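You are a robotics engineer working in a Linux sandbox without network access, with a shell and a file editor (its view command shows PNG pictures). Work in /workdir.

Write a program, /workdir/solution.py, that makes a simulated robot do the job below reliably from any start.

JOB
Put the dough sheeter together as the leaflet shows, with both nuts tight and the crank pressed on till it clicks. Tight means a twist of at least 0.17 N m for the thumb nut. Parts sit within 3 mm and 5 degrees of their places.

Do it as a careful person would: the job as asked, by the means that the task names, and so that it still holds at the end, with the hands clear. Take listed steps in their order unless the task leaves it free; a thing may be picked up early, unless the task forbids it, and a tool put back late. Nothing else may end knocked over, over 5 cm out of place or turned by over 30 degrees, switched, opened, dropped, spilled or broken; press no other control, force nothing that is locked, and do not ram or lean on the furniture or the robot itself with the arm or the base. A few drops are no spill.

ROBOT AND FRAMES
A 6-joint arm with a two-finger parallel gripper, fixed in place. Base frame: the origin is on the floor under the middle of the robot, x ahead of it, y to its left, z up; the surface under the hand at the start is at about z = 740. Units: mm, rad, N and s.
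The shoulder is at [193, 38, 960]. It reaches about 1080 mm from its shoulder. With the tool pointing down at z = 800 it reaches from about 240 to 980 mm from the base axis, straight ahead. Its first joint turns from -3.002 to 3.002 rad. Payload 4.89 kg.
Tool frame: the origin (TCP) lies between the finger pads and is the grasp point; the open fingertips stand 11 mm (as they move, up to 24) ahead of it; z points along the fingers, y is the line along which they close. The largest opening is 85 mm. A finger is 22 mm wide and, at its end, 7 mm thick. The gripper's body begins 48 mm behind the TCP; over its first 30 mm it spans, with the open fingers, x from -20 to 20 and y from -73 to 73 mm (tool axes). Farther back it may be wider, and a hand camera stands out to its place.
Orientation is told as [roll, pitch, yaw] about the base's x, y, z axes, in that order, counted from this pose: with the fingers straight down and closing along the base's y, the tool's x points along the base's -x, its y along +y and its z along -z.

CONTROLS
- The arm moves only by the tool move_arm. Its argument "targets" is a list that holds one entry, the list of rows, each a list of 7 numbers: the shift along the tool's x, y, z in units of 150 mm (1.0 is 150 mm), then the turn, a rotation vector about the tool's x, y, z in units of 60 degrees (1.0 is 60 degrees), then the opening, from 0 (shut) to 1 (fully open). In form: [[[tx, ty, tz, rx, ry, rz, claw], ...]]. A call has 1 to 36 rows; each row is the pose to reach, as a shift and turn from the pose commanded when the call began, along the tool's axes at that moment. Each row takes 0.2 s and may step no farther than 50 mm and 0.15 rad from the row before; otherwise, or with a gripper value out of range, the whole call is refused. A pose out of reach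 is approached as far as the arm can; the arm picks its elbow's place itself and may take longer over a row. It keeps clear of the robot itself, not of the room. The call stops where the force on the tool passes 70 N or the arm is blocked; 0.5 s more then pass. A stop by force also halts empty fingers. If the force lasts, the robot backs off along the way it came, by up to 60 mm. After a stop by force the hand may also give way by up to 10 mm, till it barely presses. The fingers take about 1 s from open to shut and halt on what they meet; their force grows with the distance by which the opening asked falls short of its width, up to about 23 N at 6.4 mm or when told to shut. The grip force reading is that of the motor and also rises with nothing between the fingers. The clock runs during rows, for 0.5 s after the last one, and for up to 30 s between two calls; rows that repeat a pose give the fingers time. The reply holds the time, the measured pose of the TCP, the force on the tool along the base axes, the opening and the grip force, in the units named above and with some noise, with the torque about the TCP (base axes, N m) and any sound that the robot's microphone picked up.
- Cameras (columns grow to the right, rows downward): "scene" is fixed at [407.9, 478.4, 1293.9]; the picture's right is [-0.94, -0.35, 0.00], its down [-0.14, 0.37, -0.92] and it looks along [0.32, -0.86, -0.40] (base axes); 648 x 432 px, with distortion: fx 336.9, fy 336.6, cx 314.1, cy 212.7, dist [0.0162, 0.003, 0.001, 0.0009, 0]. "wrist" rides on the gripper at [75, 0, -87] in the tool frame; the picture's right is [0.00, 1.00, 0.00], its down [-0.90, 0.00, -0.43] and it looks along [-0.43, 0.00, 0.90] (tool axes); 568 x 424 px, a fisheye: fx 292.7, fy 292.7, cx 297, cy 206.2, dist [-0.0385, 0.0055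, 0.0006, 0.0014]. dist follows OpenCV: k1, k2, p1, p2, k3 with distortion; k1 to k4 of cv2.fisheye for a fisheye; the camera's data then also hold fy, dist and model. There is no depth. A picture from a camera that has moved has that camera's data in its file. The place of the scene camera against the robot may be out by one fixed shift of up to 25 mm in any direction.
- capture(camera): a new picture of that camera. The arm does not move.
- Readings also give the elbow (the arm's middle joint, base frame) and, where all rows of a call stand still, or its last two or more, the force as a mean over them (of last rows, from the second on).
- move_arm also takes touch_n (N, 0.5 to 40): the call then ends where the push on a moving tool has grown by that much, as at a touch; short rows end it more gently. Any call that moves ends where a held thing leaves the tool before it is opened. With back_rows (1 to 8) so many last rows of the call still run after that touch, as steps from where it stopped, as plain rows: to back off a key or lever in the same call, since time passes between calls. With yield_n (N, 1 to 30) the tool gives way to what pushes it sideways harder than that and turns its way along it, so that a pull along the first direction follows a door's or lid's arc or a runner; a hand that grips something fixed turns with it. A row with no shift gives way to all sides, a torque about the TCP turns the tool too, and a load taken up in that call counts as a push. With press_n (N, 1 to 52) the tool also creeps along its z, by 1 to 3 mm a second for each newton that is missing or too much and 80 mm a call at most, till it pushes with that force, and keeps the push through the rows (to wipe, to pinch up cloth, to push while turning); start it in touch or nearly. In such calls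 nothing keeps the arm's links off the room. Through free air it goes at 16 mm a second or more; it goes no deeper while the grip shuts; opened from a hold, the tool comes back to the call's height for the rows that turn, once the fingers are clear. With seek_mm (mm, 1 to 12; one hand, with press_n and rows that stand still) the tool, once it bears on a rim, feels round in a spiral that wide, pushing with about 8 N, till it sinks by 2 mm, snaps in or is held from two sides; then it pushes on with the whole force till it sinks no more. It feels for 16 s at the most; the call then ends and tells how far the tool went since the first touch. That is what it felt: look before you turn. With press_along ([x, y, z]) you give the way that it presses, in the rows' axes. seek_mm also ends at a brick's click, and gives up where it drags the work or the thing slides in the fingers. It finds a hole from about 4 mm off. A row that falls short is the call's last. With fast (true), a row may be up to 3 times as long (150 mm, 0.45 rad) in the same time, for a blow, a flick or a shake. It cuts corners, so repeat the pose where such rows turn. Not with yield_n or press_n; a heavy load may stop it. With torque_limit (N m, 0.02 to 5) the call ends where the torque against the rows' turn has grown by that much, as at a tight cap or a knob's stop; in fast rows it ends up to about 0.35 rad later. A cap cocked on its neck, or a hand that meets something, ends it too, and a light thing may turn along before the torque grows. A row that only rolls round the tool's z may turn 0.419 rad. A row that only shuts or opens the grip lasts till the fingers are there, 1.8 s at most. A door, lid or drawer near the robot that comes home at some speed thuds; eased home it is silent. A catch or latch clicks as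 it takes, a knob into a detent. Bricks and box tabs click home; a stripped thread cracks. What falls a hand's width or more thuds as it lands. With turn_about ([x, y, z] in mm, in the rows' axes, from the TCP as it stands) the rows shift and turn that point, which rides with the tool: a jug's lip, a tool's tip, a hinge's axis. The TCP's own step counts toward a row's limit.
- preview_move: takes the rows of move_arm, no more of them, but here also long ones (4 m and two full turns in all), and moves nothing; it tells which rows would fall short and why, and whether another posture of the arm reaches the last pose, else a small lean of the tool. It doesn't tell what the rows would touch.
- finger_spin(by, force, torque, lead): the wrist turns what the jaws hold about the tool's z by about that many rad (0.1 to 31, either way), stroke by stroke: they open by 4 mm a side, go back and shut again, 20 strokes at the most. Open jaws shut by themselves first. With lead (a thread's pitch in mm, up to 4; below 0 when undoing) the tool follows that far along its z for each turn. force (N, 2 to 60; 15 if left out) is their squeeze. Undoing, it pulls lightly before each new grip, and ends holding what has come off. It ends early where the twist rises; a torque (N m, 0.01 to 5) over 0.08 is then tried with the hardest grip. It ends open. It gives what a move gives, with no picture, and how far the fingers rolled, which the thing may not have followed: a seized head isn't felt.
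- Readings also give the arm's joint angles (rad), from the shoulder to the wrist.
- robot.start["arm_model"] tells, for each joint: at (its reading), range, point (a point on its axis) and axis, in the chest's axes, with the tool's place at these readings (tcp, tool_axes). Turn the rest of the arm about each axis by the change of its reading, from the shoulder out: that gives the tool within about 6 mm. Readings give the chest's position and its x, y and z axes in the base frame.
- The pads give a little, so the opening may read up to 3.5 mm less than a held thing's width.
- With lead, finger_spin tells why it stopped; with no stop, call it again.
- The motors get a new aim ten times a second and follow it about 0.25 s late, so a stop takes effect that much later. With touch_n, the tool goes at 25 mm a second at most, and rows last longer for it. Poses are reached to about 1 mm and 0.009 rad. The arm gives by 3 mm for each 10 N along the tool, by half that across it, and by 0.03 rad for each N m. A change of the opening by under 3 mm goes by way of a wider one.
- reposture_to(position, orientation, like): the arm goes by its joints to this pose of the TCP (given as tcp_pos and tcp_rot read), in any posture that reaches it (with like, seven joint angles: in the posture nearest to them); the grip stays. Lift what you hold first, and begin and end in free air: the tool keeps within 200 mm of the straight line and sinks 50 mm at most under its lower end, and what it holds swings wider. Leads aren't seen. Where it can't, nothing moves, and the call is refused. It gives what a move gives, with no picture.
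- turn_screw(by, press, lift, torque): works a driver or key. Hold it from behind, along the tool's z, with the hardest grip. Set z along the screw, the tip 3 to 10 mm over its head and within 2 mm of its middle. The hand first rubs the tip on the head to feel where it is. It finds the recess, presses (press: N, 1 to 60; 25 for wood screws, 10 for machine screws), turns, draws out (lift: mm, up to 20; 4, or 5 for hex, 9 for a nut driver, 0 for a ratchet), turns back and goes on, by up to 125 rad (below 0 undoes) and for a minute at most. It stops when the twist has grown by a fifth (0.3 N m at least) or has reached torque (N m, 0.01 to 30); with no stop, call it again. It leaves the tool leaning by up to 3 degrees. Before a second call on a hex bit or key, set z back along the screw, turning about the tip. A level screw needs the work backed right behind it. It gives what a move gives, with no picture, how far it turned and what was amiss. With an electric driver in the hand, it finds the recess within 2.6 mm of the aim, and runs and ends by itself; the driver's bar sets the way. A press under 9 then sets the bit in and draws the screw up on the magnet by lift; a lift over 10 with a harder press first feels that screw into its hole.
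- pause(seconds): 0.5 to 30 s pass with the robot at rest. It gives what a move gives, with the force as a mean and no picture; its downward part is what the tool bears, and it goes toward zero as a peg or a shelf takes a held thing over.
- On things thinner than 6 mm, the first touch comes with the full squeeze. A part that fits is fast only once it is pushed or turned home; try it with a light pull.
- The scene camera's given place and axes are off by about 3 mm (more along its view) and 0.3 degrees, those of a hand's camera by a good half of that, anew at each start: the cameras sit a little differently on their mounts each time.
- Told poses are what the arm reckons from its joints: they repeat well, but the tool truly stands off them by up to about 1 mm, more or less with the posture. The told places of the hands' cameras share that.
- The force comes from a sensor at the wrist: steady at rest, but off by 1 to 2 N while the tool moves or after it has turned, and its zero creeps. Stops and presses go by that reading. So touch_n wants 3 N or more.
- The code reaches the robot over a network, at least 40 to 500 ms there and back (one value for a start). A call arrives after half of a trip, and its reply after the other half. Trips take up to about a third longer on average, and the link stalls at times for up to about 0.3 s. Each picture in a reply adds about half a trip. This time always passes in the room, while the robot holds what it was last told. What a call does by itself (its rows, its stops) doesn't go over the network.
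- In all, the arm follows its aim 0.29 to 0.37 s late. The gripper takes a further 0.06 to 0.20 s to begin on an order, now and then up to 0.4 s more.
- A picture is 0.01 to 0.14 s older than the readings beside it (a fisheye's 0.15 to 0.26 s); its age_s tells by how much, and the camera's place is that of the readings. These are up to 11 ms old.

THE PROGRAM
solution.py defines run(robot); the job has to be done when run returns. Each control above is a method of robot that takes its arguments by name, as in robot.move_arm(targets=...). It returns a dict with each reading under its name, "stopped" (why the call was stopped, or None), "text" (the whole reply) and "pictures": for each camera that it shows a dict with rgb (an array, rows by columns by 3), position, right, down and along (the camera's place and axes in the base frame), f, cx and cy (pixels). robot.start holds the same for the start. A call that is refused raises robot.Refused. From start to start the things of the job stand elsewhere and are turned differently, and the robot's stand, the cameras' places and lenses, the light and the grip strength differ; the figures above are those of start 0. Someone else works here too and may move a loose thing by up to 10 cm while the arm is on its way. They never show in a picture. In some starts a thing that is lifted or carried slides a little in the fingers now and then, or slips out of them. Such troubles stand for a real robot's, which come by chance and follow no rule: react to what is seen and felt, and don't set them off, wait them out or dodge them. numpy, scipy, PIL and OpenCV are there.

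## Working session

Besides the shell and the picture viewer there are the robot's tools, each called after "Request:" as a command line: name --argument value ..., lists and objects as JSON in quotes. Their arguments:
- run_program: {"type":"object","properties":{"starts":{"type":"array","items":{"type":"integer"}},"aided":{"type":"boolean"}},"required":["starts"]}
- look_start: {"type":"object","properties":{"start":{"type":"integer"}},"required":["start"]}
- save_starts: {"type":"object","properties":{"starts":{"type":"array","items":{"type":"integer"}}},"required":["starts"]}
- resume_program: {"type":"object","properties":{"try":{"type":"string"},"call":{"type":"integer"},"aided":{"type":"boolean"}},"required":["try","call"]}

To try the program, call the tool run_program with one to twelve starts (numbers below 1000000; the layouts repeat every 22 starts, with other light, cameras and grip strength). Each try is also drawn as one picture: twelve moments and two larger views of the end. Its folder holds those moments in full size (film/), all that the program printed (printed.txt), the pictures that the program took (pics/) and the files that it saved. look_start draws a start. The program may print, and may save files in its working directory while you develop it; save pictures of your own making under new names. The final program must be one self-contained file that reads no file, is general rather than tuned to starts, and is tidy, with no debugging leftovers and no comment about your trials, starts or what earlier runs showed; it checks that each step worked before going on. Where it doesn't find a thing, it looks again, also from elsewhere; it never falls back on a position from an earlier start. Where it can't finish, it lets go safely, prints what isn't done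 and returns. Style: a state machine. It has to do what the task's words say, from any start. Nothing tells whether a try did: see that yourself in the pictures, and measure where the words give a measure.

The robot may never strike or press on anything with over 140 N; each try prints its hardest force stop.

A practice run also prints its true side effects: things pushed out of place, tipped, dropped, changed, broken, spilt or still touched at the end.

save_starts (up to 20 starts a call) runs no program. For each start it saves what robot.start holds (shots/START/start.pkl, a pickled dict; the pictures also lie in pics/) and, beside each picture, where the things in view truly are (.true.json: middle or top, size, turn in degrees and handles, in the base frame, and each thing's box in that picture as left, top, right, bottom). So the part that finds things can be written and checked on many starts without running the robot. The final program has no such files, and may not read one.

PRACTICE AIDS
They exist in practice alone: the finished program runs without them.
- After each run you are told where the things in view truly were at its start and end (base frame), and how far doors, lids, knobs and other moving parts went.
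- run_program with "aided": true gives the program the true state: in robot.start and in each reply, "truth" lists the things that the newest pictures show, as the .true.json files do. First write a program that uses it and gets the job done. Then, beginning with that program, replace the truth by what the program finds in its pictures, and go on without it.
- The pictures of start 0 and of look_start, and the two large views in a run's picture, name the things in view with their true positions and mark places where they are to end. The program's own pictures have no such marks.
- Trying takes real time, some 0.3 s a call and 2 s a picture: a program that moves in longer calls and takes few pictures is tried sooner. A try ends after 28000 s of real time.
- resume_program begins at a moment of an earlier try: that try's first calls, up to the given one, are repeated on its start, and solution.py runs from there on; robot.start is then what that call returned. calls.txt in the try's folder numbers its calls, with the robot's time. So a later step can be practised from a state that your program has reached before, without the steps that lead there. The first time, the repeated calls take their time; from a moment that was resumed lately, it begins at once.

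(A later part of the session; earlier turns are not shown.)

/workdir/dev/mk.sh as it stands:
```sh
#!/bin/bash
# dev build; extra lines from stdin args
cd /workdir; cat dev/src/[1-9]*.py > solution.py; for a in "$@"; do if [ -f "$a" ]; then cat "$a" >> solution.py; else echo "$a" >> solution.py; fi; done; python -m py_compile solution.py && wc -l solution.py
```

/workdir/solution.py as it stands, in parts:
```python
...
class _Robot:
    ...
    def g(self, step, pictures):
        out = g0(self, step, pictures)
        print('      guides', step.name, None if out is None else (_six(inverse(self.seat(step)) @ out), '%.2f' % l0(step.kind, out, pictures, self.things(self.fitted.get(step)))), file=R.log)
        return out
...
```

```bash
cd /workdir/dev; cat src/7_job.py src/8_run.py src/9_dev.py
```

```text
# ---------------------------------------------------------------------------------------- the job

HOVER = 18  # how far over its guides a part is held for the last look
THREAD = 5.7  # how far a nut has to be screwed down
PITCH = 1.0
NUT_TORQUE = 0.25  # N m; 0.17 are asked for
FIRM = (0.5, 0.1, 0.3, 0.1, 0.1, 0.1)  # how far a part may be off in a firm grip; z is the line of closing
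SLID = (3, 3, 0.3, 0.2, 0.2, 4)  # and in one that it has slid in
MOST_SETBACKS = 9  # for each step; a new grip on the table counts as one


class Assembly:
    """The job as a state machine. Each state is a method that returns the next state."""

    def __init__(self, robot):
        self.arm, self.room = Arm(robot), Room()
        self.step = STEPS[0]
        self.part = self.plan = None
        self.in_hand = None  # the held part's pose in the tool's axes
        self.tried_again = False  # with the present grip
        self.setbacks = Counter()
        self.flaws = []

    def run(self, state):
        while state:
            try:
                state = state()
            except Trouble as trouble:
                state = self.after(trouble)

    def after(self, trouble):
        print(f"{self.step.name}: {trouble}")
        self.setbacks[self.step] += 1
        return self.recover if self.setbacks[self.step] <= MOST_SETBACKS + 2 else self.finish

    # helpers

    def to_do(self):
        return [step for step in STEPS if step not in self.room.fitted]

    def laden(self):
        return self.in_hand is not None and self.arm.width > 1.5

    def holding(self):
        """Whether the fingers are as far apart as the planned grip has them."""
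        return self.laden() and -4 < self.arm.width - self.plan.grip.width < 2

    def travel(self, goal):
        load = [] if self.in_hand is None else [self.part.kind.shape.hull.at(self.in_hand)]
        body = Boxes.joined([hand(max(self.arm.width, self.arm.opening)), *load])
        self.arm.go(route(self.arm.aim, goal, body, self.room.obstacles(floor=self.room.tallest_loose())))

    def picture_from(self, tool):
        if tool is not self.arm.aim:
            self.travel(tool)
        return self.arm.picture()

    def sweep(self):
        """Pictures from high above, to the left and to the right for as far as the table goes."""
        pictures, first = [], bearing(origin(self.arm.tool))[0] + 9 * (self.setbacks[self.step] % 3)
        stations = [(580, 12), (815, 0)]
        for side, start in ((1, first), (-1, first - 23)):
            for direction in np.unique(np.clip(start + 23 * side * np.arange(6), -90, 90))[::side]:
                ahead = Chart(at_bearing(direction, 720, 0), 90)
                if pictures and sum(ahead.share(c, pictures, TABLE_TOP) for c in ("wood", FRAME.colour)).mean() < 0.2:
                    break
                for distance, tilt in stations:
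                    tool = shift(at_bearing(direction, distance, TABLE_TOP + 330)) @ turn(Z, direction) @ turn(Y, tilt)
                    pictures.append(self.picture_from(within_reach(tool @ DOWN)))
                stations.reverse()
        return pictures

    def pictures_round(self, thing, angles, nearest):
        """Pictures of a thing from so far off the vertical and to the side, where the arm gets there."""
        views = [next(viewpoints(thing, self.room, self.arm.camera, [slant, slant - 12], [side],
                                 nearest + np.array([0, 30, 70, 130])), None) for slant, side in angles]
        return [self.picture_from(view) for view in views if view is not None] or [self.arm.picture()]

    def way_out(self):
        return self.room.seat(self.step)[:3, 2] if self.plan.final else Z

    def goal(self, height):
        """The tool's pose that holds the part so far short of where it is to go."""
        return shift(height * self.way_out()) @ self.plan.put.part @ inverse(self.in_hand)

    def height(self):
        """How far the part in the hand is short of where it is to go."""
        return (origin(self.arm.tool) - origin(self.goal(0))) @ self.way_out()

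    def look_at_hand(self, picture):
        """Sees how the part sits in the fingers; tells whether it has slid."""
        kind, pictures, others = self.part.kind, [picture], self.room.things()
        pads = self.arm.tool @ shift((fingertip(self.arm.width) - 8) * Z) @ turn(X, 90)
        firm = fit(kind.shape, self.arm.tool @ self.in_hand, pictures, FIRM, others, pads, (5, 4, 3, 2, 2))
        poses = [firm] + [fit(kind.shape, guess, pictures, SLID, others, pads, (6, 4, 3, 2, 2))
                          for guess in (firm, *edge_guesses(kind.shape, firm, pictures, pads, 25, 3))]
        scores = [likeness(kind, pose, pictures, others) + 0.08 * (pose is firm) - 0.004 * sum(apart(firm, pose))
                  for pose in poses]
        if not self.holding() or max(scores) < 0.7 * SEEN:
            raise Trouble("it has slid far in the fingers")
        self.part.pose = poses[np.argmax(scores)]
        self.in_hand = inverse(self.arm.tool) @ self.part.pose
        distance, angle = apart(firm, self.part.pose)
        return distance > 1.5 or angle > 2.5

    def present_grip(self):
        return Grip(inverse(self.in_hand), self.plan.grip.width, 0)

    def off_seat(self, pose):
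        """How far the part's middle is from its place at this pose, in the seat's axes."""
        middle = self.part.kind.shape.middle
        return apply(inverse(self.room.seat(self.step)) @ pose, middle) - middle

    def in_guides(self, pose):
        return self.part.kind is self.step.kind and norm(self.off_seat(pose)[:2]) < 10

    def draw_out(self):
        """Draws the held part out of its guides; tells whether it was in or over them."""
        pose = self.arm.tool @ self.in_hand
        if self.in_guides(pose):
            way = (self.part.kind.travel + HOVER - self.off_seat(pose)[2]) * self.room.seat(self.step)[:3, 2]
            self.arm.move(shift(way) @ self.arm.aim, 5)
        return self.in_guides(pose)

    def is_fast(self):
        """Tries the held part with a light pull, and eases it back by half of the way that it came."""
        start = self.arm.aim
        fast = self.arm.feel(shift(8 * self.way_out()) @ start, 4, 0.5) and self.holding()
        self.arm.move(partway(start, self.arm.aim, 0.4))
        return fast

    # states

    def survey(self):
        """Finds the frame, sets the camera right by it and finds the loose parts."""
        self.arm.opening = WIDEST
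        room, pictures = self.room, self.sweep()
        room.find_frame(pictures)
        near = self.pictures_round(room.frame, ((12, -140), (35, -80), (0, -20), (40, 10), (35, 80), (12, 130)), 250)
        room.calibrate(near)
        room.find_loose(pictures + near)
        return self.choose

    def search(self):
        """Looks all over the table for what is missing; from the second time on, however it may lie."""
        self.arm.opening = WIDEST
        self.room.find_loose(self.sweep())
        for thing in self.room.missing:
            thing.upset |= thing.kind is self.step.kind
        return self.choose

    def choose(self):
        """Takes up the leaflet's next step."""
        if not self.to_do() or self.setbacks[self.to_do()[0]] > MOST_SETBACKS:
            return self.finish
        self.step = self.to_do()[0]
        parts = [thing for thing in self.room.loose if thing.kind is self.step.kind]
        if not parts:
            raise Trouble("it wasn't found")
        self.part = min(parts, key=lambda thing: (not thing.handled, bearing(thing.middle)[1]))
        return self.locate

    def locate(self):
        """Looks where the part and its neighbours are now; from the second view on, however it may lie."""
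        views = viewpoints(self.part, self.room, self.arm.camera, (10, 22, 35), (0, 60, -60), (300, 380))
        self.arm.opening = WIDEST
        for view in itertools.islice(views, 0, 5, 2):
            picture = self.picture_from(view)
            if self.room.find_again(self.part, [picture]):
                self.room.refresh(picture, self.part.middle, self.part)
                return self.examine if self.part.upset else self.prepare
            self.part.upset = True
        self.room.note_missing(self.part)
        raise Trouble("it isn't where it was")

    def examine(self):
        """Looks from several sides how a fallen part lies."""
        if not self.room.find_again(self.part, self.pictures_round(self.part, ((32, -75), (25, 0), (32, 75)), 210)):
            self.room.note_missing(self.part)
            raise Trouble("it can't be made out")
        return self.prepare

    def prepare(self):
        """Plans the grip; where there is no room for one, the part or a neighbour is moved first."""
        self.plan = plan_moves(self.part, self.room.seat(self.step), self.room)
        if not self.plan and self.in_guides(self.part.pose):
            self.setbacks[self.step] += 1
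            return self.nudge
        gaps = {thing: thing.hull.gap(self.part.hull, 99) for thing in self.room.loose}
        for thing in sorted(gaps, key=gaps.get):
            if not self.plan and gaps[thing] < 70 and (thing.upset or not thing.kind.stand):
                self.part, self.plan = thing, plan_clearing(thing, self.room)
        if not self.plan:
            raise Trouble("there is no way to grip it")
        self.setbacks[self.step] += not self.plan.final
        return self.reach

    def nudge(self):
        """Strokes a part that has come to rest beside its seat into it, with the shut fingertips."""
        frame, obstacles, shut = self.room.frame, self.room.obstacles(self.part), hand(0)
        aside = frame.pose[:3, :3] @ (self.off_seat(self.part.pose) * (1, 1, 0))
        place = shift(self.part.top + aside + (fingertip(0) - 8) * Z - origin(frame.pose)) @ frame.pose
        tool = max((place @ way @ DOWN for way in turns(Z, 90)), key=lambda tool: clearance(tool, shut, obstacles))
        if clearance(tool, shut, obstacles) < 1:
            raise Trouble("there is no way to get at it")
        self.arm.opening = 0
        self.travel(shift(25 * Z) @ tool)
        if self.arm.feel(tool, 4, 1):
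            self.arm.follow(straight(self.arm.aim, shift(-1.5 * aside) @ self.arm.aim, 1), press_n=6)
        self.arm.move(shift(BACK_OFF * Z) @ self.arm.aim, 10)
        self.arm.set_opening(WIDEST)
        self.room.loose.remove(self.part)
        return self.verify

    def reach(self):
        """Has a close look at the part and puts the open fingers round it."""
        pick, kind, others = self.plan.pick, self.part.kind, self.room.things(self.part)
        self.arm.opening = pick.opening
        pictures = [self.picture_from(pick.tool @ shift(-BACK_OFF * Z))]
        seen = best_fit(kind, [pick.part], pictures, others, 2, ON_TABLE / 8)
        if seen.score < 0.8 * SEEN:
            raise Trouble("it has been moved")
        self.part.pose = seen.pose
        tool = seen.pose @ self.plan.grip.tool
        if self.arm.follow(straight(tool @ shift(-BACK_OFF * Z), tool, 4), touch_n=6):
            self.arm.move(tool @ shift(-BACK_OFF * Z))
            raise Trouble("the fingers met something")
        return self.grasp

    def grasp(self):
        self.in_hand = inverse(self.plan.grip.tool)
        self.arm.set_opening(0)
        self.part.handled, self.part.upset = True, not self.holding()
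        if self.part.upset:
            self.in_hand = None
            self.arm.set_opening(self.plan.pick.opening)
            self.arm.move(self.arm.aim @ shift(-BACK_OFF * Z))
            raise Trouble("the fingers didn't get hold of it")
        self.room.loose.remove(self.part)
        self.tried_again = False
        if not self.draw_out():
            self.arm.move(shift(20 * Z) @ self.arm.aim, 6)
        return self.carry

    def carry(self):
        self.travel(self.goal(HOVER + self.plan.final * self.part.kind.travel))
        return self.align if self.plan.final else self.set_down

    def align(self):
        """Looks how the part sits in the fingers and where exactly its guides are."""
        kind, frame, picture = self.part.kind, self.room.frame, self.arm.picture()
        if self.look_at_hand(picture):
            put = hold_in_seat(kind, self.present_grip(), self.room.seat(self.step), self.room.obstacles(), 15)
            if not put or apart(put.tool, self.arm.tool)[1] > 15:
                raise Trouble("it has slid in the fingers")
            self.plan.put = put
        seen = fit(FRAME.shape, frame.pose, [picture], (0.5, 0.5, 0.05, 0, 0, 0.05),
                   [self.part, *self.room.things(frame)], shift(origin(self.goal(0))))
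        self.plan.put.part = seen @ inverse(frame.pose) @ self.plan.put.part
        frame.pose = seen
        return self.screw if kind is THUMB_NUT else self.press_on if kind is CRANK else self.insert

    def set_down(self):
        self.arm.feel(self.goal(-6), 3, 1.5)
        return self.release

    def lower(self):
        """Lowers the part onto whatever is below and lets go of it there."""
        self.arm.feel(shift((self.room.height - self.arm.aim[2, 3]) * Z) @ self.arm.aim, 3, 3)
        self.arm.set_opening(self.plan.grip.width + 12)
        self.part.pose, self.in_hand = self.arm.tool @ self.in_hand, None
        self.room.note_fallen(self.part)
        self.arm.move(self.arm.aim @ shift(-BACK_OFF * Z), 10)
        return self.choose

    def insert(self):
        """Feels the part into its guides and down to its seat."""
        travel, fall = self.part.kind.travel, self.plan.put.fall
        heights = [*np.arange(travel + 4, travel - 5, -1.5), *np.arange(travel - 5, fall + 3, -4),
                   *np.arange(min(travel - 5, fall + 3), fall or -2, -1.5), fall or -2]
        self.arm.move(self.goal(travel + 6))
        self.arm.follow(map(self.goal, heights), touch_n=5)
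        caught_at = np.inf
        while self.holding() and fall + 1.5 < self.height() < caught_at - 5:
            caught_at = self.height()
            self.arm.press(-Z, 9, 3, seek_mm=3)
        if not self.holding() or self.height() > fall + 3:
            raise Trouble("it didn't go down to its seat")
        return self.release

    def screw(self):
        """Sets the nut on the tip of its stud and starts the thread."""
        self.arm.move(self.goal(THUMB_NUT.travel + 5))
        self.arm.feel(self.goal(0), 3, 1)
        if self.holding() and self.height() > THREAD + 1.5:
            self.arm.press(-Z, 8, 3, seek_mm=3)
        if not self.holding() or abs(self.height() - THREAD) > 2.8:
            raise Trouble("it didn't go onto its stud")
        squarely = shift(THREAD * Z) @ self.plan.put.part @ self.plan.grip.tool
        if max(apart(self.arm.tool, squarely)) > 1.4:
            self.arm.set_opening(self.plan.put.opening + 4)
            self.arm.move(squarely)
            self.arm.set_opening(0)
            self.in_hand = inverse(self.plan.grip.tool)
        self.arm.follow([self.arm.aim @ turn(Z, angle) for angle in range(10, 100, 10)], press_n=5)
        return self.tighten

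    def tighten(self):
        """Turns the nut down, stroke by stroke, till it is tight."""
        for _ in range(6):
            if "torque asked" in self.arm.call("finger_spin", by=25, torque=NUT_TORQUE, lead=PITCH):
                return self.release
            if self.height() < -2.5:
                break
        self.flaws.append(f"the {self.step.name} isn't tight")
        return self.release

    def press_on(self):
        """Pushes the crank onto the splined shaft till it clicks."""
        self.arm.move(self.goal(CRANK.travel + 6))
        self.arm.feel(self.goal(-5), 5, 1)
        for force in (10, 15, 20):
            if self.holding() and not self.arm.clicked:
                on_rim = {"seek_mm": 3} if self.height() > CRANK.travel - 7 else {}
                self.arm.press(-self.way_out(), force, 8, **on_rim)
        if not self.arm.clicked and not (self.holding() and self.height() < 3 and self.is_fast()):
            raise Trouble("it didn't click")
        return self.release

    def release(self):
        self.arm.set_opening(self.plan.put.opening)
        self.part.pose, self.in_hand = self.plan.put.part, None
        if not self.plan.final:
            self.room.loose.append(self.part)
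        self.arm.move(self.arm.aim @ shift(-BACK_OFF * Z), 10)
        return self.verify if self.plan.final else self.choose

    def verify(self):
        """Looks whether the part sits in its place."""
        seat = self.part.pose = self.room.seat(self.step)
        views = [self.arm.aim] if in_sight(self.part, self.arm.aim, self.room, self.arm.camera) else []
        views += viewpoints(self.part, self.room, self.arm.camera, (35, 22), (70, -70, 0), [270])
        pictures, pose = [], None
        for view in views[:3]:
            pictures.append(self.picture_from(view))
            pose = self.room.find_in_guides(self.step, pictures)
            if pose is not None and np.less(apart(pose, seat), (2.7, 4.5)).all():
                self.room.fitted[self.step] = self.part
                return self.choose
        if pose is None:
            self.room.note_fallen(self.part)
        else:
            self.part.pose = pose
            self.room.loose.append(self.part)
        raise Trouble("it isn't in its place")

    def recover(self):
        """A part that is still held gets one more try and is then set down; one that is lost is looked for."""
        if self.laden():
            if self.draw_out() and self.plan.final and not self.tried_again:
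                self.tried_again = True
                return self.align
            grip = self.present_grip()
            put = hold_at(grip, stopovers(self.part, self.room), self.room.obstacles(), 62)
            if not put:
                return self.lower
            self.plan = Plan(put.cost, grip, self.plan.pick, put, False)
            return self.carry
        if self.in_hand is not None:
            self.part.pose, self.in_hand = self.arm.tool @ self.in_hand, None
            if self.in_guides(self.part.pose):
                self.arm.move(self.arm.aim @ shift(-BACK_OFF * Z), 10)
                self.arm.set_opening(WIDEST)
                return self.verify
            self.room.note_fallen(self.part)
        if self.setbacks[self.step] > MOST_SETBACKS:
            return self.finish
        if not self.room.loose and not self.room.fitted:
            return self.survey
        return self.search if self.room.missing else self.choose

    def finish(self):
        """Frees the hand, takes it clear and says what isn't done."""
        try:
            if self.laden():
                self.lower()
            self.arm.move(within_reach(shift(max(0, TABLE_TOP + 300 - self.arm.aim[2, 3]) * Z) @ self.arm.aim))
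        except Trouble as trouble:
            self.flaws.append(f"the hand isn't clear ({trouble})")
        self.flaws += [f"the {step.name} isn't in its place" for step in self.to_do()]
        print(f"Not done: {'; '.join(self.flaws)}." if self.flaws else "The dough sheeter is put together.")


def run(robot):
    job = Assembly(robot)
    job.run(job.survey)


# ---- development wrapper
import pickle, time, os, io, json
np.set_printoptions(suppress=True, precision=2, linewidth=170)
_G = globals(); _T0 = time.time()
_NAMES = {id(v): k for k, v in list(_G.items()) if isinstance(v, Kind) or (isinstance(v, type) and v.__module__ == Kind.__module__)}
_ALL = list(STEPS); _STEPS = {id(s): i for i, s in enumerate(STEPS)}
class _P(pickle.Pickler):
    def persistent_id(self, o):
        if id(o) in _NAMES: return ('g', _NAMES[id(o)])
        if id(o) in _STEPS: return ('s', _STEPS[id(o)])
class _U(pickle.Unpickler):
    def persistent_load(self, p): return _G[p[1]] if p[0] == 'g' else _ALL[p[1]]
def _six(T): return '(%5.2f %5.2f %5.2f |%5.2f %5.2f %5.2f)' % (*origin(T), *rotation_vector(T))
class _Robot:
    def __init__(self, robot, n=0):
        self.r, self.n, self.start, self.Refused, self.job, self.tag = robot, n, robot.start, robot.Refused, None, ''
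        self.log = open('log.txt', 'w', buffering=1)
    def __getattr__(self, name):
        def call(**k):
            if self.n > 750 or time.time() - _T0 > 3000: raise RuntimeError('dev limit')
            rep = getattr(self.r, name)(**k); self.n += 1; j = self.job
            if name == 'capture':
                d = dict(rep['pictures']['wrist'], tool=j.arm.tool, width=j.arm.width, mount=j.arm.camera.mount, truth=rep.get('truth'))
                pickle.dump(d, open('pic_%03d_%s.pkl' % (self.n, self.tag), 'wb'))
            else:
                T = shift(rep['tcp_pos']); T[:3, :3] = Rotation.from_euler('xyz', rep['tcp_rot']).as_matrix()
                F = j.room.frame.pose if j.room.frame else SAME
                opts = {a: (np.round(b, 2).tolist()) for a, b in k.items() if a != 'targets'}
                heard = [l for l in rep['text'].split('\n') if not l.startswith(('t:', 'tcp', 'wrist', 'moment', 'gr', 'joint', 'elbow', 'chest', 'stopped', 'mean'))]
                print('    #%d t%.0f %s%s %s p%s F%s M%s w%.1f g%.0f %s %s' % (self.n, rep['t'], name[:6], len(k['targets'][0]) if 'targets' in k else '', opts or '', origin(inverse(F) @ T).round(1),
                      (F[:3, :3].T @ rep['wrist_force']).round(1), (F[:3, :3].T @ rep['moment']).round(2), rep['gripper_width'], rep['grasp_force'], (rep['stopped'] or '').split('; the commanded')[0].replace('the force on the tool changed by as much as was asked', 'touch').replace('stopped in ', ''), ' / '.join(heard)[:400]), file=self.log)
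            return rep
        return call
def _spy(R):
    f0, l0 = _G['fit'], _G['likeness']
    import sys
    def f(shape, pose, pictures, *a, **k):
        out = f0(shape, pose, pictures, *a, **k); who = sys._getframe(1).f_code.co_name
        if who not in ('best_fit', 'find_in_guides', 'still_there', 'find_again'):
            c = shift(shape.middle); print('      fit', who, 'frame' if shape is FRAME.shape else '', _six(inverse(pose @ c) @ out @ c), file=R.log)
        return out
    def l(kind, *a, **k):
        out = l0(kind, *a, **k); who = sys._getframe(1).f_code.co_name
        if who not in ('<genexpr>', 'find_in_guides'): print('      likeness', who, kind.name, '%.2f' % out, file=R.log)
        return out
    b0 = _G['best_fit']
    def b(kind, guesses, *a):
        out = b0(kind, guesses, *a); c = shift(kind.shape.middle)
        if sys._getframe(1).f_code.co_name == 'reach': print('      fit reach', _six(inverse(guesses[0] @ c) @ out.pose @ c), '\n      likeness reach', kind.name, '%.2f' % out.score, file=R.log)
        return out
    _G['fit'], _G['likeness'], _G['best_fit'] = f, l, b
    g0 = Room.find_in_guides
    def g(self, step, pictures):
        out = g0(self, step, pictures)
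        print('      guides', step.name, None if out is None else (_six(inverse(self.seat(step)) @ out), '%.2f' % l0(step.kind, out, pictures, self.things(self.fitted.get(step)))), file=R.log)
        return out
    Room.find_in_guides = g
_STATES = 'nudge lower tighten examine survey choose locate prepare reach grasp carry align set_down insert screw press_on release verify finish recover give_up push_home inspect tamp search'.split()
def _wrap(job, R, stop):
    for name in _STATES:
        if hasattr(job, name):
            def state(f=getattr(job, name), name=name):
                if time.time() - _T0 > 3000: raise RuntimeError('dev limit')
                R.tag = name; step = job.step.name if job.step else ''
                print('%s [%s] call %d cpu %.0f' % (name.upper(), step, R.n, time.process_time()), file=R.log)
                d = {k: v for k, v in vars(job).items() if k not in _STATES and k != 'arm'}
                _P(open('state_%03d_%s.pkl' % (R.n, name), 'wb')).dump((d, {k: v for k, v in vars(job.arm).items() if k not in ('robot', 'reply')}))
                if stop and stop(job, name): return None
                return f()
            setattr(job, name, state)
def load_job(path, robot=None):
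    d, a = _U(open(path, 'rb')).load(); job = Assembly.__new__(Assembly); vars(job).update(d)
    job.arm = Arm.__new__(Arm); vars(job.arm).update(a); job.arm.robot = robot; job.arm.reply = robot and robot.start
    return job
RESUME = STOP = SCRIPT = None
def run(robot):
    if RESUME:
        n, name = os.path.basename(RESUME)[6:-4].split('_', 1); R = _Robot(robot, int(n)); job = load_job(RESUME, R)
    else:
        R = _Robot(robot); job = Assembly(R); name = 'survey'
    if not hasattr(job.arm, 'aim'): job.arm.aim = job.arm.tool
    R.job = job; _spy(R); _wrap(job, R, STOP); m0 = job.arm.camera.mount
    after = job.after
    def noted(t):
        print('TROUBLE', t, file=R.log); return after(t)
    type(job).after = lambda self, t: noted(t)
    if SCRIPT: SCRIPT(job, R)
    else: job.run(getattr(job, name))
    print('END mount', _six(inverse(m0) @ job.arm.camera.mount), 'calls', R.n, 'cpu %.0f wall %.0f' % (time.process_time(), time.time() - _T0), 'left', len(job.to_do()), 'MB', __import__('resource').getrusage(0).ru_maxrss // 1024, file=R.log)
```

```bash
cd /workdir/dev; export OMP_NUM_THREADS=1 OPENBLAS_NUM_THREADS=1; ./mk.sh dev/inject.py "SEED=0; NEAR=30; GROUPS=[(('pan','table','guard','left cap','left thumb'),('pan','table','guard','cap','nut')),(('bed','drive','gap','plain','left top'),('right bed','drive','left gap','plain','top')),(('bed','drive','crank','guard','left cap'),('left bed','crank','guard','cap'))]"; cd /workdir; python -c "import runpy; g=runpy.run_path('solution.py'); print([s.name for s in g['STEPS']])"; tail -3 solution.py
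```

```text
1741 solution.py
['flour pan', 'take-off table', 'feed table', 'left bed block', 'right bed block', 'drive roller', 'left gap block', 'right gap block', 'plain roller', 'finger guard', 'left top block', 'right top block', 'left cap bar', 'right cap bar', 'left thumb nut', 'right thumb nut', 'crank']
    job.finish = go_on
    job.run(job.survey)
SEED=0; NEAR=30; GROUPS=[(('pan','table','guard','left cap','left thumb'),('pan','table','guard','cap','nut')),(('bed','drive','gap','plain','left top'),('right bed','drive','left gap','plain','top')),(('bed','drive','crank','guard','left cap'),('left bed','crank','guard','cap'))]
```

```bash
cd /workdir/dev; cat src/4_arm.py src/5_room.py src/6_planner.py
```

```text
# ---------------------------------------------------------------------------------------- the arm

SHOULDER = np.array([60.0, 0.0, 960.0])  # where the first two axes cross
UPPER_ARM, FOREARM, SIDE_STEP, WRIST_STEP, WRIST_TO_TCP = 425, 392, 134, 100, 242
WIDEST_SWING = 106  # farther round, the arm meets the robot's body
WIDEST = 85.0
DOWN = turn(Y, 180)  # the tool at roll, pitch and yaw 0


class Trouble(Exception):
    """A step didn't go as it should."""


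def bearing(point):
    """A point's direction and distance from the arm's first axis."""
    x, y = point[:2] - SHOULDER[:2]
    return np.degrees(np.arctan2(y, x)), np.hypot(x, y)


def at_bearing(direction, distance, height):
    return apply(turn(Z, direction), (distance, 0, height)) + SHOULDER * (1, 1, 0)


def lean(tool):
    """How far the fingers point away from straight down."""
    return np.degrees(np.arccos(np.clip(-tool[2, 2], -1, 1)))


def yaw_and_lean(tool):
    """The tool's turn about the vertical, counted on from the way the arm points, and the turn that is left."""
    _, _, z, w = Rotation.from_matrix((tool @ DOWN)[:3, :3]).as_quat()
    direction, distance = bearing(origin(tool))
    heading = direction - np.degrees(np.arcsin(min(1, SIDE_STEP / distance)))
    yaw = heading + wrap(np.degrees(2 * np.arctan2(z, w)) - heading)
    return np.r_[yaw, rotation_vector(turn(Z, -yaw) @ tool @ DOWN)]


def arm_links(tool):
    """The wrist and the forearm at this pose of the tool, or None if the arm doesn't reach it."""
    wrist = origin(tool) - WRIST_TO_TCP * tool[:3, 2]
    direction, distance = bearing(wrist)
    heading = direction - np.degrees(np.arcsin(min(1, SIDE_STEP / distance)))
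    if distance < 260 or abs(heading) > WIDEST_SWING:
        return None
    ahead, left = turn(Z, heading)[:3, :2].T
    out = np.cross(tool[:3, 2], left)
    if norm(out) < 0.3:
        return None
    out /= norm(out)
    knuckle = wrist - WRIST_STEP * out - SIDE_STEP * left
    span = knuckle - SHOULDER
    if norm(span) > UPPER_ARM + FOREARM - 4 or out @ tool[:3, 0] > np.cos(np.radians(14)):
        return None
    bend = np.arccos((UPPER_ARM ** 2 + span @ span - FOREARM ** 2) / (2 * UPPER_ARM * norm(span)))
    rise = np.arctan2(span[2], span @ ahead) + bend
    to_elbow = (SHOULDER + UPPER_ARM * (np.cos(rise) * ahead + np.sin(rise) * Z) - knuckle) / FOREARM
    axes = [np.c_[along, left, np.cross(along, left)] for along in (out, out, to_elbow)]
    return Boxes(np.array([wrist, wrist - 80 * out, knuckle + 30 * left, knuckle + 200 * to_elbow]),
                 np.array([tool[:3, :3], *axes]), np.array([(46, 46, 70), (85, 46, 46), (46, 95, 46), (200, 50, 50)]))


def within_reach(tool):
    """The pose, drawn in toward the robot as far as is needed to reach it."""
    inward = -apply(turn(Z, bearing(origin(tool))[0]), X)
    poses = (shift(inward * way) @ tool for way in range(0, 300, 4))
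    return next((pose for pose in poses if arm_links(pose)), tool)


def partway(start, goal, share):
    return shift(share * (origin(goal) - origin(start))) @ start @ turn(rotation_vector(inverse(start) @ goal), share)


def straight(start, goal, step=30.0):
    """The poses on the straight way to the goal."""
    distance, angle = apart(start, goal)
    return [partway(start, goal, share) for share in np.linspace(0, 1, 2 + int(max(distance / step, angle / 7)))[1:]]


def swing(start, goal):
    """The poses on a way round the robot that starts and ends gently and never winds the wrist up."""
    first, last = (np.r_[bearing(origin(pose)), pose[2, 3], yaw_and_lean(pose)] for pose in (start, goal))
    change = last - first
    distance = norm([np.radians(change[0]) * max(first[1], last[1]), *change[1:3]])
    count = 1 + int(max(distance / 38, norm(change[3:]) / 7))
    speeds = np.convolve(np.ones(count), np.ones(3))
    places = first + np.outer(np.cumsum(speeds) / speeds.sum(), change)
    return [within_reach(shift(at_bearing(*p[:3])) @ turn(Z, p[3]) @ turn(p[4:], 1) @ DOWN) for p in places]


class Arm:
    """The robot's controls, in terms of poses in the base frame."""

    def __init__(self, robot):
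        self.robot = robot
        self.reply = robot.start
        self.aim = self.tool  # the commanded pose, from which rows count
        self.opening = WIDEST
        self.camera = Camera(robot.start["pictures"]["wrist"], self.tool)

    @property
    def tool(self):
        tool = shift(self.reply["tcp_pos"])
        tool[:3, :3] = Rotation.from_euler("xyz", self.reply["tcp_rot"]).as_matrix()
        return tool @ DOWN

    @property
    def width(self):
        return self.reply["gripper_width"]

    @property
    def clicked(self):
        return any(sound in str(self.reply.get("heard")) for sound in ("click", "snap"))

    def call(self, control, aim=None, **arguments):
        """Uses a control that moves the robot, if it goes well to the aim; tells why it stopped, if it did."""
        try:
            self.reply = getattr(self.robot, control)(**arguments)
        except self.robot.Refused as refusal:
            raise Trouble(f"{control} was refused: {refusal}") from refusal
        stopped = self.reply["stopped"] or ("out of reach" in self.reply["text"] and "the arm fell short")
        aim = self.tool if aim is None or stopped or "press_n" in arguments else aim
        distance, angle = apart(aim, self.tool)
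        self.aim = partway(aim, self.tool, 0.2 if distance < 2 and angle < 0.8 else 1)
        return stopped or ""

    def follow(self, poses, **options):
        """Runs through the poses; tells why it stopped short, if it did."""
        poses, stopped = list(poses), ""
        while poses and not stopped:
            rows = []
            while poses and len(rows) < 36 and (not rows or norm(rows[-1][3:6]) < 2.7):
                pose = inverse(self.aim) @ poses.pop(0)
                rows.append([*origin(pose) / 150, *rotation_vector(pose) / 60, self.opening / WIDEST])
            stopped = self.call("move_arm", self.aim @ pose, targets=[np.array(rows).tolist()], **options)
        return stopped

    def go(self, poses):
        """Runs through poses in free air and comes to rest."""
        steps = [pose for a, b in zip([self.aim, *poses], poses) for pose in straight(a, b, 45)]
        stopped = self.follow(steps + steps[-1:])
        if stopped:
            raise Trouble(stopped)

    def move(self, goal, step=25.0):
        self.go(straight(self.aim, goal, step))

    def feel(self, goal, force, step):
        """Moves straight on until something pushes back; tells whether something did."""
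        return bool(self.follow(straight(self.aim, goal, step), touch_n=force))

    def press(self, way, force, rows, **options):
        """Stands and pushes with that force."""
        self.follow([self.aim] * rows, press_n=force, press_along=(way @ self.aim[:3, :3]).tolist(), **options)

    def set_opening(self, opening):
        self.opening = min(opening, WIDEST)
        self.follow([self.aim] * 3)

    def picture(self):
        return Picture(self.robot.capture(camera="wrist")["pictures"]["wrist"], self.tool, self.width, self.camera)


# --------------------------------------------------------------------------------------- the room

SEARCH_ORDER = [DRIVE_ROLLER, PLAIN_ROLLER, FEED_TABLE, TAKE_OFF_TABLE, FINGER_GUARD, FLOUR_PAN, CAP_BAR,
                GAP_BLOCK, TOP_BLOCK, BED_BLOCK, CRANK, THUMB_NUT]  # large things first: small ones fit into them
BOARD = 11.5  # the boards that things are delivered on are lower than this


def table_outline(chart, pictures):
    """The corners of the wooden top, as far as the pictures show it."""
    top = (chart.share("wood", pictures, TABLE_TOP) > 0.6).astype(np.uint8)
    for narrowest in (3, 15):
        top = cv2.morphologyEx(top, cv2.MORPH_OPEN, np.ones((narrowest, narrowest)))
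        patches = cv2.findContours(top, cv2.RETR_EXTERNAL, cv2.CHAIN_APPROX_SIMPLE)[0]
        if not patches:
            raise Trouble("the table isn't in view")
        largest = max(patches, key=cv2.contourArea)
        top = cv2.fillPoly(np.zeros_like(top), [largest], 1)
    return cv2.boxPoints(cv2.minAreaRect(largest)) * chart.cell + chart.corner


class Room:
    """What has been seen of the table and the things on it."""

    def __init__(self):
        self.height = TABLE_TOP
        self.corners = None
        self.frame = None
        self.leaflet = []
        self.missing = [Thing(step.kind, SAME) for step in STEPS]
        self.loose = []
        self.fitted = {}  # step: thing
        self.homes = {}  # kind: its pose on its stand

    def things(self, without=None):
        return [t for t in (self.frame, *self.leaflet, *self.fitted.values(), *self.loose) if t and t is not without]

    def seat(self, step):
        return self.frame.pose @ step.seat

    def solids(self, without=None):
        stands = [kind.stand.hull.at(home) for kind, home in self.homes.items()]
        return stands + [thing.hull for thing in self.things(without)]

    def obstacles(self, without=None, floor=0.0):
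        return Boxes.joined([Boxes.between((-1500, 1500, -1500, 1500, 0, self.height + floor)), *self.solids(without)])

    def tallest_loose(self):
        """The height of the tallest thing that someone may have put in the way."""
        return max([CRADLE_HEIGHT] + [thing.top[2] - self.height for thing in self.loose])

    def chart(self):
        return Chart(self.corners.mean(0), np.ptp(self.corners, axis=0).max() / 2)

    def relief(self, chart, without=None):
        """For each cell, how high whatever stands there reaches over the table."""
        heights = np.zeros(chart.places.shape[:2], np.float32)
        boxes = [corners for solid in self.solids(without) for corners in solid.lattice((-1, 1))]
        for corners in sorted(boxes, key=lambda corners: corners[:, 2].max()):
            cv2.fillConvexPoly(heights, cv2.convexHull(chart.cells(corners)), corners[:, 2].max() - self.height)
        return heights

    def room_around(self, chart, free):
        """For each cell, how far it is from the table's edge and from the cells that aren't free."""
        table = cv2.fillConvexPoly(np.zeros(free.shape, np.uint8), chart.cells(self.corners), 1)
        return cv2.distanceTransform(table * free, cv2.DIST_L2, 3).clip(0, 999) * chart.cell

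    def free_spot(self, thing):
        """A point of the table in easy reach with room for the thing and the hand."""
        chart = self.chart()
        room = np.minimum(self.room_around(chart, self.relief(chart, thing) <= 0), thing.kind.shape.radius + 85)
        strain = np.maximum(abs(norm(chart.places - SHOULDER[:2], axis=2) - 650) - 130, 0)
        worth = room - strain - 0.04 * norm(chart.places - thing.middle[:2], axis=2)
        return np.r_[chart.places[np.unravel_index(worth.argmax(), worth.shape)], self.height]

    def note_fallen(self, thing):
        """Takes a thing that has fallen to lie on whatever is below."""
        ground = self.height + np.median(self.relief(Chart(thing.middle, 20), thing))
        thing.pose = shift((ground - thing.corners[:, 2].min()) * Z) @ thing.pose
        thing.upset = True
        self.loose.append(thing)

    def note_missing(self, thing):
        self.loose.remove(thing)
        self.missing.append(thing)

    def note_seen(self, thing, pose):
        thing.pose = pose
        if thing.kind.stand and not thing.handled and not thing.upset:
            self.homes[thing.kind] = pose

    def search(self, thing, pictures, chart, count, farthest=1120, **limits):
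        """Where on the chart the thing may be, the likeliest place first."""
        relief, rests = self.relief(chart, thing), thing.kind.rests
        at_hand = self.room_around(chart, norm(chart.places - SHOULDER[:2], axis=2) < farthest) > 5
        if thing.upset:
            levels, cells = np.unique(relief.round(), return_counts=True)
            grounds = {level: abs(relief - level) < 2 for level in levels[cells * chart.cell ** 2 > 2000]}
        else:
            rests = [shift(-np.r_[thing.middle[:2], self.height]) @ thing.pose] if thing.handled else rests[:1]
            grounds = {0: self.room_around(chart, relief < BOARD) > 5}
        found = [each for level, allowed in grounds.items()
                 for each in find(thing.kind, [shift((self.height + level) * Z) @ rest for rest in rests], pictures,
                                  chart, 1 if level else count, allowed & at_hand, self.things(thing), **limits)]
        return sorted(found, key=lambda each: -each.score)

    def find_frame(self, pictures):
        self.corners = table_outline(Chart(SHOULDER, 1500, cell=5), pictures)
        frames = self.search(self.frame or Thing(FRAME, SAME), pictures, self.chart(), 2)
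        if not frames or frames[0].score < SEEN:
            raise Trouble("the frame isn't in view")
        self.frame = frames[0]
        if not self.leaflet:
            facing = rotation_vector(self.frame.pose)[2] + np.arange(-8, 9, 2)
            self.leaflet = self.search(Thing(LEAFLET, SAME), pictures, self.chart(), 3, np.inf, headings=facing)[:1]
            for leaflet in self.leaflet:
                self.note_seen(leaflet, leaflet.pose)

    def calibrate(self, pictures):
        """Sets the frame's place and the camera's place on the tool right, by views of the frame from all round."""
        camera, told = pictures[0].camera, pictures[0].camera.mount
        rough = fit(FRAME.shape, self.frame.pose, pictures, (9, 9, 0, 0, 0, 3), self.leaflet,
                    reaches=np.geomspace(18, 3, 24), mount_freedom=(1, 1, 1, 0.03, 0.03, 0.03))
        pose = fit(FRAME.shape, rough, pictures, (9, 9, 0.3, 0.05, 0.05, 3), self.leaflet,
                   reaches=(4, 3, 3, 2, 2, 1.5, 1.5), mount_freedom=(1.5, 1.5, 2, 0.2, 0.2, 0.2))
        if likeness(FRAME, pose, pictures, self.leaflet) < SURE:
            camera.mount = told
            raise Trouble("the views of the frame don't agree")
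        self.frame.pose, self.height = pose, pose[2, 3]

    def find_loose(self, pictures):
        """Looks all over the table for the things that are missing or no longer where they were."""
        for thing in list(self.loose):
            if not self.still_there(thing, best_pictures(thing, pictures, self.things(thing))):
                self.note_missing(thing)
        for thing in sorted(self.missing, key=lambda thing: (thing.upset, SEARCH_ORDER.index(thing.kind))):
            found = self.search(thing, pictures, self.chart(), 5)
            if found and found[0].score > 0.8 * SEEN:
                self.missing.remove(thing)
                self.loose.append(thing)
                self.note_seen(thing, found[0].pose)

    def still_there(self, thing, pictures):
        others = self.things(thing)
        pose = fit(thing.kind.shape, thing.pose, pictures, ON_TABLE, others)
        return likeness(thing.kind, pose, pictures, others) > 0.8 * SEEN

    def find_again(self, thing, pictures):
        """Looks for a thing round the place where it was; tells whether it is there."""
        kind, others = thing.kind, self.things(thing)
        found = self.search(thing, pictures, Chart(thing.middle, 130 + kind.shape.radius), 2)
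        level = [guess.pose for guess in found[:6] if thing.upset or guess.score > 0.8 * SEEN]
        expected = self.homes.get(kind) if thing.upset else thing.pose
        if expected is not None:
            level.append(best_fit(kind, [expected], pictures, others, 2).pose)
        leaning = [fit(kind.shape, pose, pictures, ANYHOW, others, reaches=(7, 6, 5, 4, 3, 2, 2))
                   for pose in level if thing.upset]
        scores = [likeness(kind, pose, pictures, others) - doubt
                  for poses, doubt in ((level, 0), (leaning, 0.08)) for pose in poses]
        if max(scores, default=0) <= SEEN:
            return False
        self.note_seen(thing, (level + leaning)[np.argmax(scores)])
        return True

    def find_in_guides(self, step, pictures):
        """The step's part as it is seen in or over its seat, or None."""
        kind, seat, others = step.kind, self.seat(step), self.things(self.fitted.get(step))
        guesses = [seat @ shift(height * Z) for height in np.arange(0, kind.travel + 6, 5)]
        guesses += [seat @ shift((0, aside, 6)) for aside in (-7, 7)]
        poses = [fit(kind.shape, guess, pictures, (0.3, 0.3, 1, 0.4, 0.4, 0.4), others,
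                     guess @ shift(kind.shape.middle), (4, 3, 2, 2)) for guess in guesses]
        scores = [likeness(kind, pose, pictures, others) + 0.04 * (pose is poses[0]) for pose in poses]
        return poses[np.argmax(scores)] if max(scores) > 0.8 * SEEN else None

    def refresh(self, picture, centre, without=None):
        """Follows those loose things near the centre that the picture shows to have been moved."""
        for thing in self.loose:
            others = self.things(thing)
            if thing is not without and norm(thing.middle - centre) < 170 + thing.kind.shape.radius \
                    and picture.shows(thing.corners, others).mean() > 0.7 \
                    and not self.still_there(thing, [picture]):
                self.find_again(thing, [picture])


# --------------------------------------------------------------------------------------- planning

BACK_OFF = 45  # how far from a grip the hand stands before and after it


def clearance(tool, body, obstacles):
    """The least gap between the obstacles and the arm with the body that it carries (in the tool's axes)."""
    links = arm_links(tool)
    return Boxes.joined([links, body.at(tool)]).gap(obstacles) if links else -np.inf


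def route(start, goal, body, obstacles):
    """A way up, over and down to the goal, no higher than is needed to pass over everything."""
    ends = [(pose, body.at(pose).lattice((-1, 1))[..., 2].min()) for pose in (start, goal)]
    for height in TABLE_TOP + np.arange(50, 340, 10):
        up, over = (within_reach(shift(max(0, height - bottom) * Z) @ pose) for pose, bottom in ends)
        across = swing(up, over)
        if all(clearance(pose, body, obstacles) > 16 for pose in [up, *across]):
            break
    return [*straight(start, up), *across, *straight(over, goal)]


@dataclass
class Hold:
    """The hand on a part at one place."""
    cost: float
    tool: np.ndarray
    part: np.ndarray
    opening: float  # of the fingers, as they come or go
    fall: float = 0.0  # how far short of that place the hand has to stop


def cheapest(options):
    return min(filter(None, options), key=lambda option: option.cost, default=None)


def hold_at(grip, poses, obstacles, steepest=70, plays=(16, 9, 5), most_fall=0.0):
    """The best way to have this grip on a part that is at any one of the poses, or None."""
    def strain(tool):
        return lean(tool) / 20 + abs(yaw_and_lean(tool)[0] - bearing(origin(tool))[0]) / 200

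    def gaps(tool, shut, opened):
        yield clearance(tool, shut, obstacles)
        for way in (0, BACK_OFF / 2, BACK_OFF):
            yield clearance(tool @ shift(-way * Z), opened, obstacles)
        yield clearance(shift(20 * Z) @ tool, shut, obstacles)
        yield clearance(within_reach(shift(90 * Z) @ tool @ shift(-BACK_OFF * Z)), opened, obstacles)

    best = None
    ways = [(strain(pose @ grip.tool), pose) for pose in poses if lean(pose @ grip.tool) <= steepest]
    for (cost, pose), fall, play in itertools.product(sorted(ways, key=lambda way: way[0]),
                                                      np.arange(0, most_fall + 0.1), plays):
        cost += fall / 2 + 8 / play
        if best and cost >= best.cost:
            continue
        tool = shift(fall * Z) @ pose @ grip.tool
        if all(gap > 1.2 for gap in gaps(tool, hand(grip.width), hand(grip.width + play))):
            best = Hold(cost, tool, pose, grip.width + play, fall)
    return best


def hold_in_seat(kind, grip, seat, obstacles, leeway=0):
    poses = [] if grip.spare else [seat @ shift(-kind.roll * Y) @ way for way in kind.alike]
    return hold_at(grip, poses, obstacles, kind.steepest + leeway, (9, 5), kind.fall)


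@dataclass
class Plan:
    cost: float
    grip: Grip
    pick: Hold
    put: Hold
    final: bool  # whether the part goes to its seat, or to the table for a new grip


def stopovers(thing, room):
    """The poses in which the thing could be set down: on its stand if it has one, else in a free spot."""
    kind = thing.kind
    if kind in room.homes:
        return [room.homes[kind] @ way for way in kind.alike[::1 + len(kind.alike) // 24]]
    spot = shift(room.free_spot(thing))
    return [spot @ heading @ shift(-apply(rest, kind.shape.middle) * (1, 1, 0)) @ rest
            for rest in kind.rests for heading in turns(Z, 45)]


def plan_moves(thing, seat, room):
    """The first pick and put on the cheapest way to the seat, with new grips on the table if need be."""
    kind, obstacles = thing.kind, room.obstacles(thing)
    picks = {grip: hold_at(grip, [thing.pose @ way for way in kind.alike], obstacles) for grip in kind.grips}
    picks = {grip: pick for grip, pick in picks.items() if pick}
    puts = {grip: hold_in_seat(kind, grip, seat, obstacles) for grip in picks}
    direct = cheapest(Plan(grip.cost + picks[grip].cost + put.cost, grip, picks[grip], put, True)
                      for grip, put in puts.items() if put)
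    if direct or not picks:
        return direct

    stops = [{grip: hold_at(grip, [pose], obstacles, 62, (16,)) for grip in kind.grips}
             for pose in stopovers(thing, room)]
    puts = {grip: hold_in_seat(kind, grip, seat, obstacles) for grip in kind.grips}
    to_go = {grip: grip.cost + put.cost for grip, put in puts.items() if put}
    for _ in range(3):
        options = []
        for holds in stops:
            onward = [hold.cost + to_go[grip] for grip, hold in holds.items() if hold and grip in to_go]
            options += [(grip, hold, grip.cost + hold.cost + min(onward)) for grip, hold in holds.items()
                        if hold and onward]
        relay = cheapest(Plan(picks[grip].cost + cost, grip, picks[grip], put, False)
                         for grip, put, cost in options if grip in picks)
        if relay:
            return relay
        for grip, _, cost in options:
            to_go[grip] = min(cost, to_go.get(grip, np.inf))
    return None


def plan_clearing(thing, room):
    """A pick and put that sets the thing down in a free spot, by any grip that there is room for."""
    kind, obstacles = thing.kind, room.obstacles(thing)
    stops, poses = stopovers(thing, room), [thing.pose @ way for way in kind.alike]
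    for slants in ([SAME], [turn(Y, angle) for angle in (-6, -3, 3, 6)],
                   [turn(Y, angle) @ turn(X, roll) for angle in (-5, 0, 5) for roll in (-7, 7)]):
        plans = []
        for square, slant in itertools.product(kind.grips, slants):
            grip = Grip(square.tool @ about(shift((fingertip(square.width) - 6) * Z), slant), square.width, square.cost)
            pick = hold_at(grip, poses, obstacles)
            put = pick and hold_at(grip, stops, obstacles, 62, (16,))
            plans.append(put and Plan(grip.cost + pick.cost + put.cost, grip, pick, put, False))
        if any(plans):
            return cheapest(plans)
    return None


def in_sight(thing, tool, room, camera):
    return not any(other.hides(thing.top[None], origin(tool @ camera.mount))[0] for other in room.things(thing))


def viewpoints(thing, room, camera, slants, sides, distances):
    """Those poses of the tool that are free and show the thing, from so far off the vertical and to the side."""
    obstacles = room.obstacles(floor=room.tallest_loose())
    for slant, side, distance in itertools.product(slants, sides, distances):
        facing = turn(Z, bearing(thing.middle)[0] + side) @ turn(Y, -slant)
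        eye = thing.middle + apply(facing, distance * Z)
        tool = shift(eye) @ facing @ turn(Y, 10) @ DOWN @ shift(-origin(camera.mount))
        if clearance(tool, hand(WIDEST), obstacles) > 20 and in_sight(thing, tool, room, camera):
            yield tool
```

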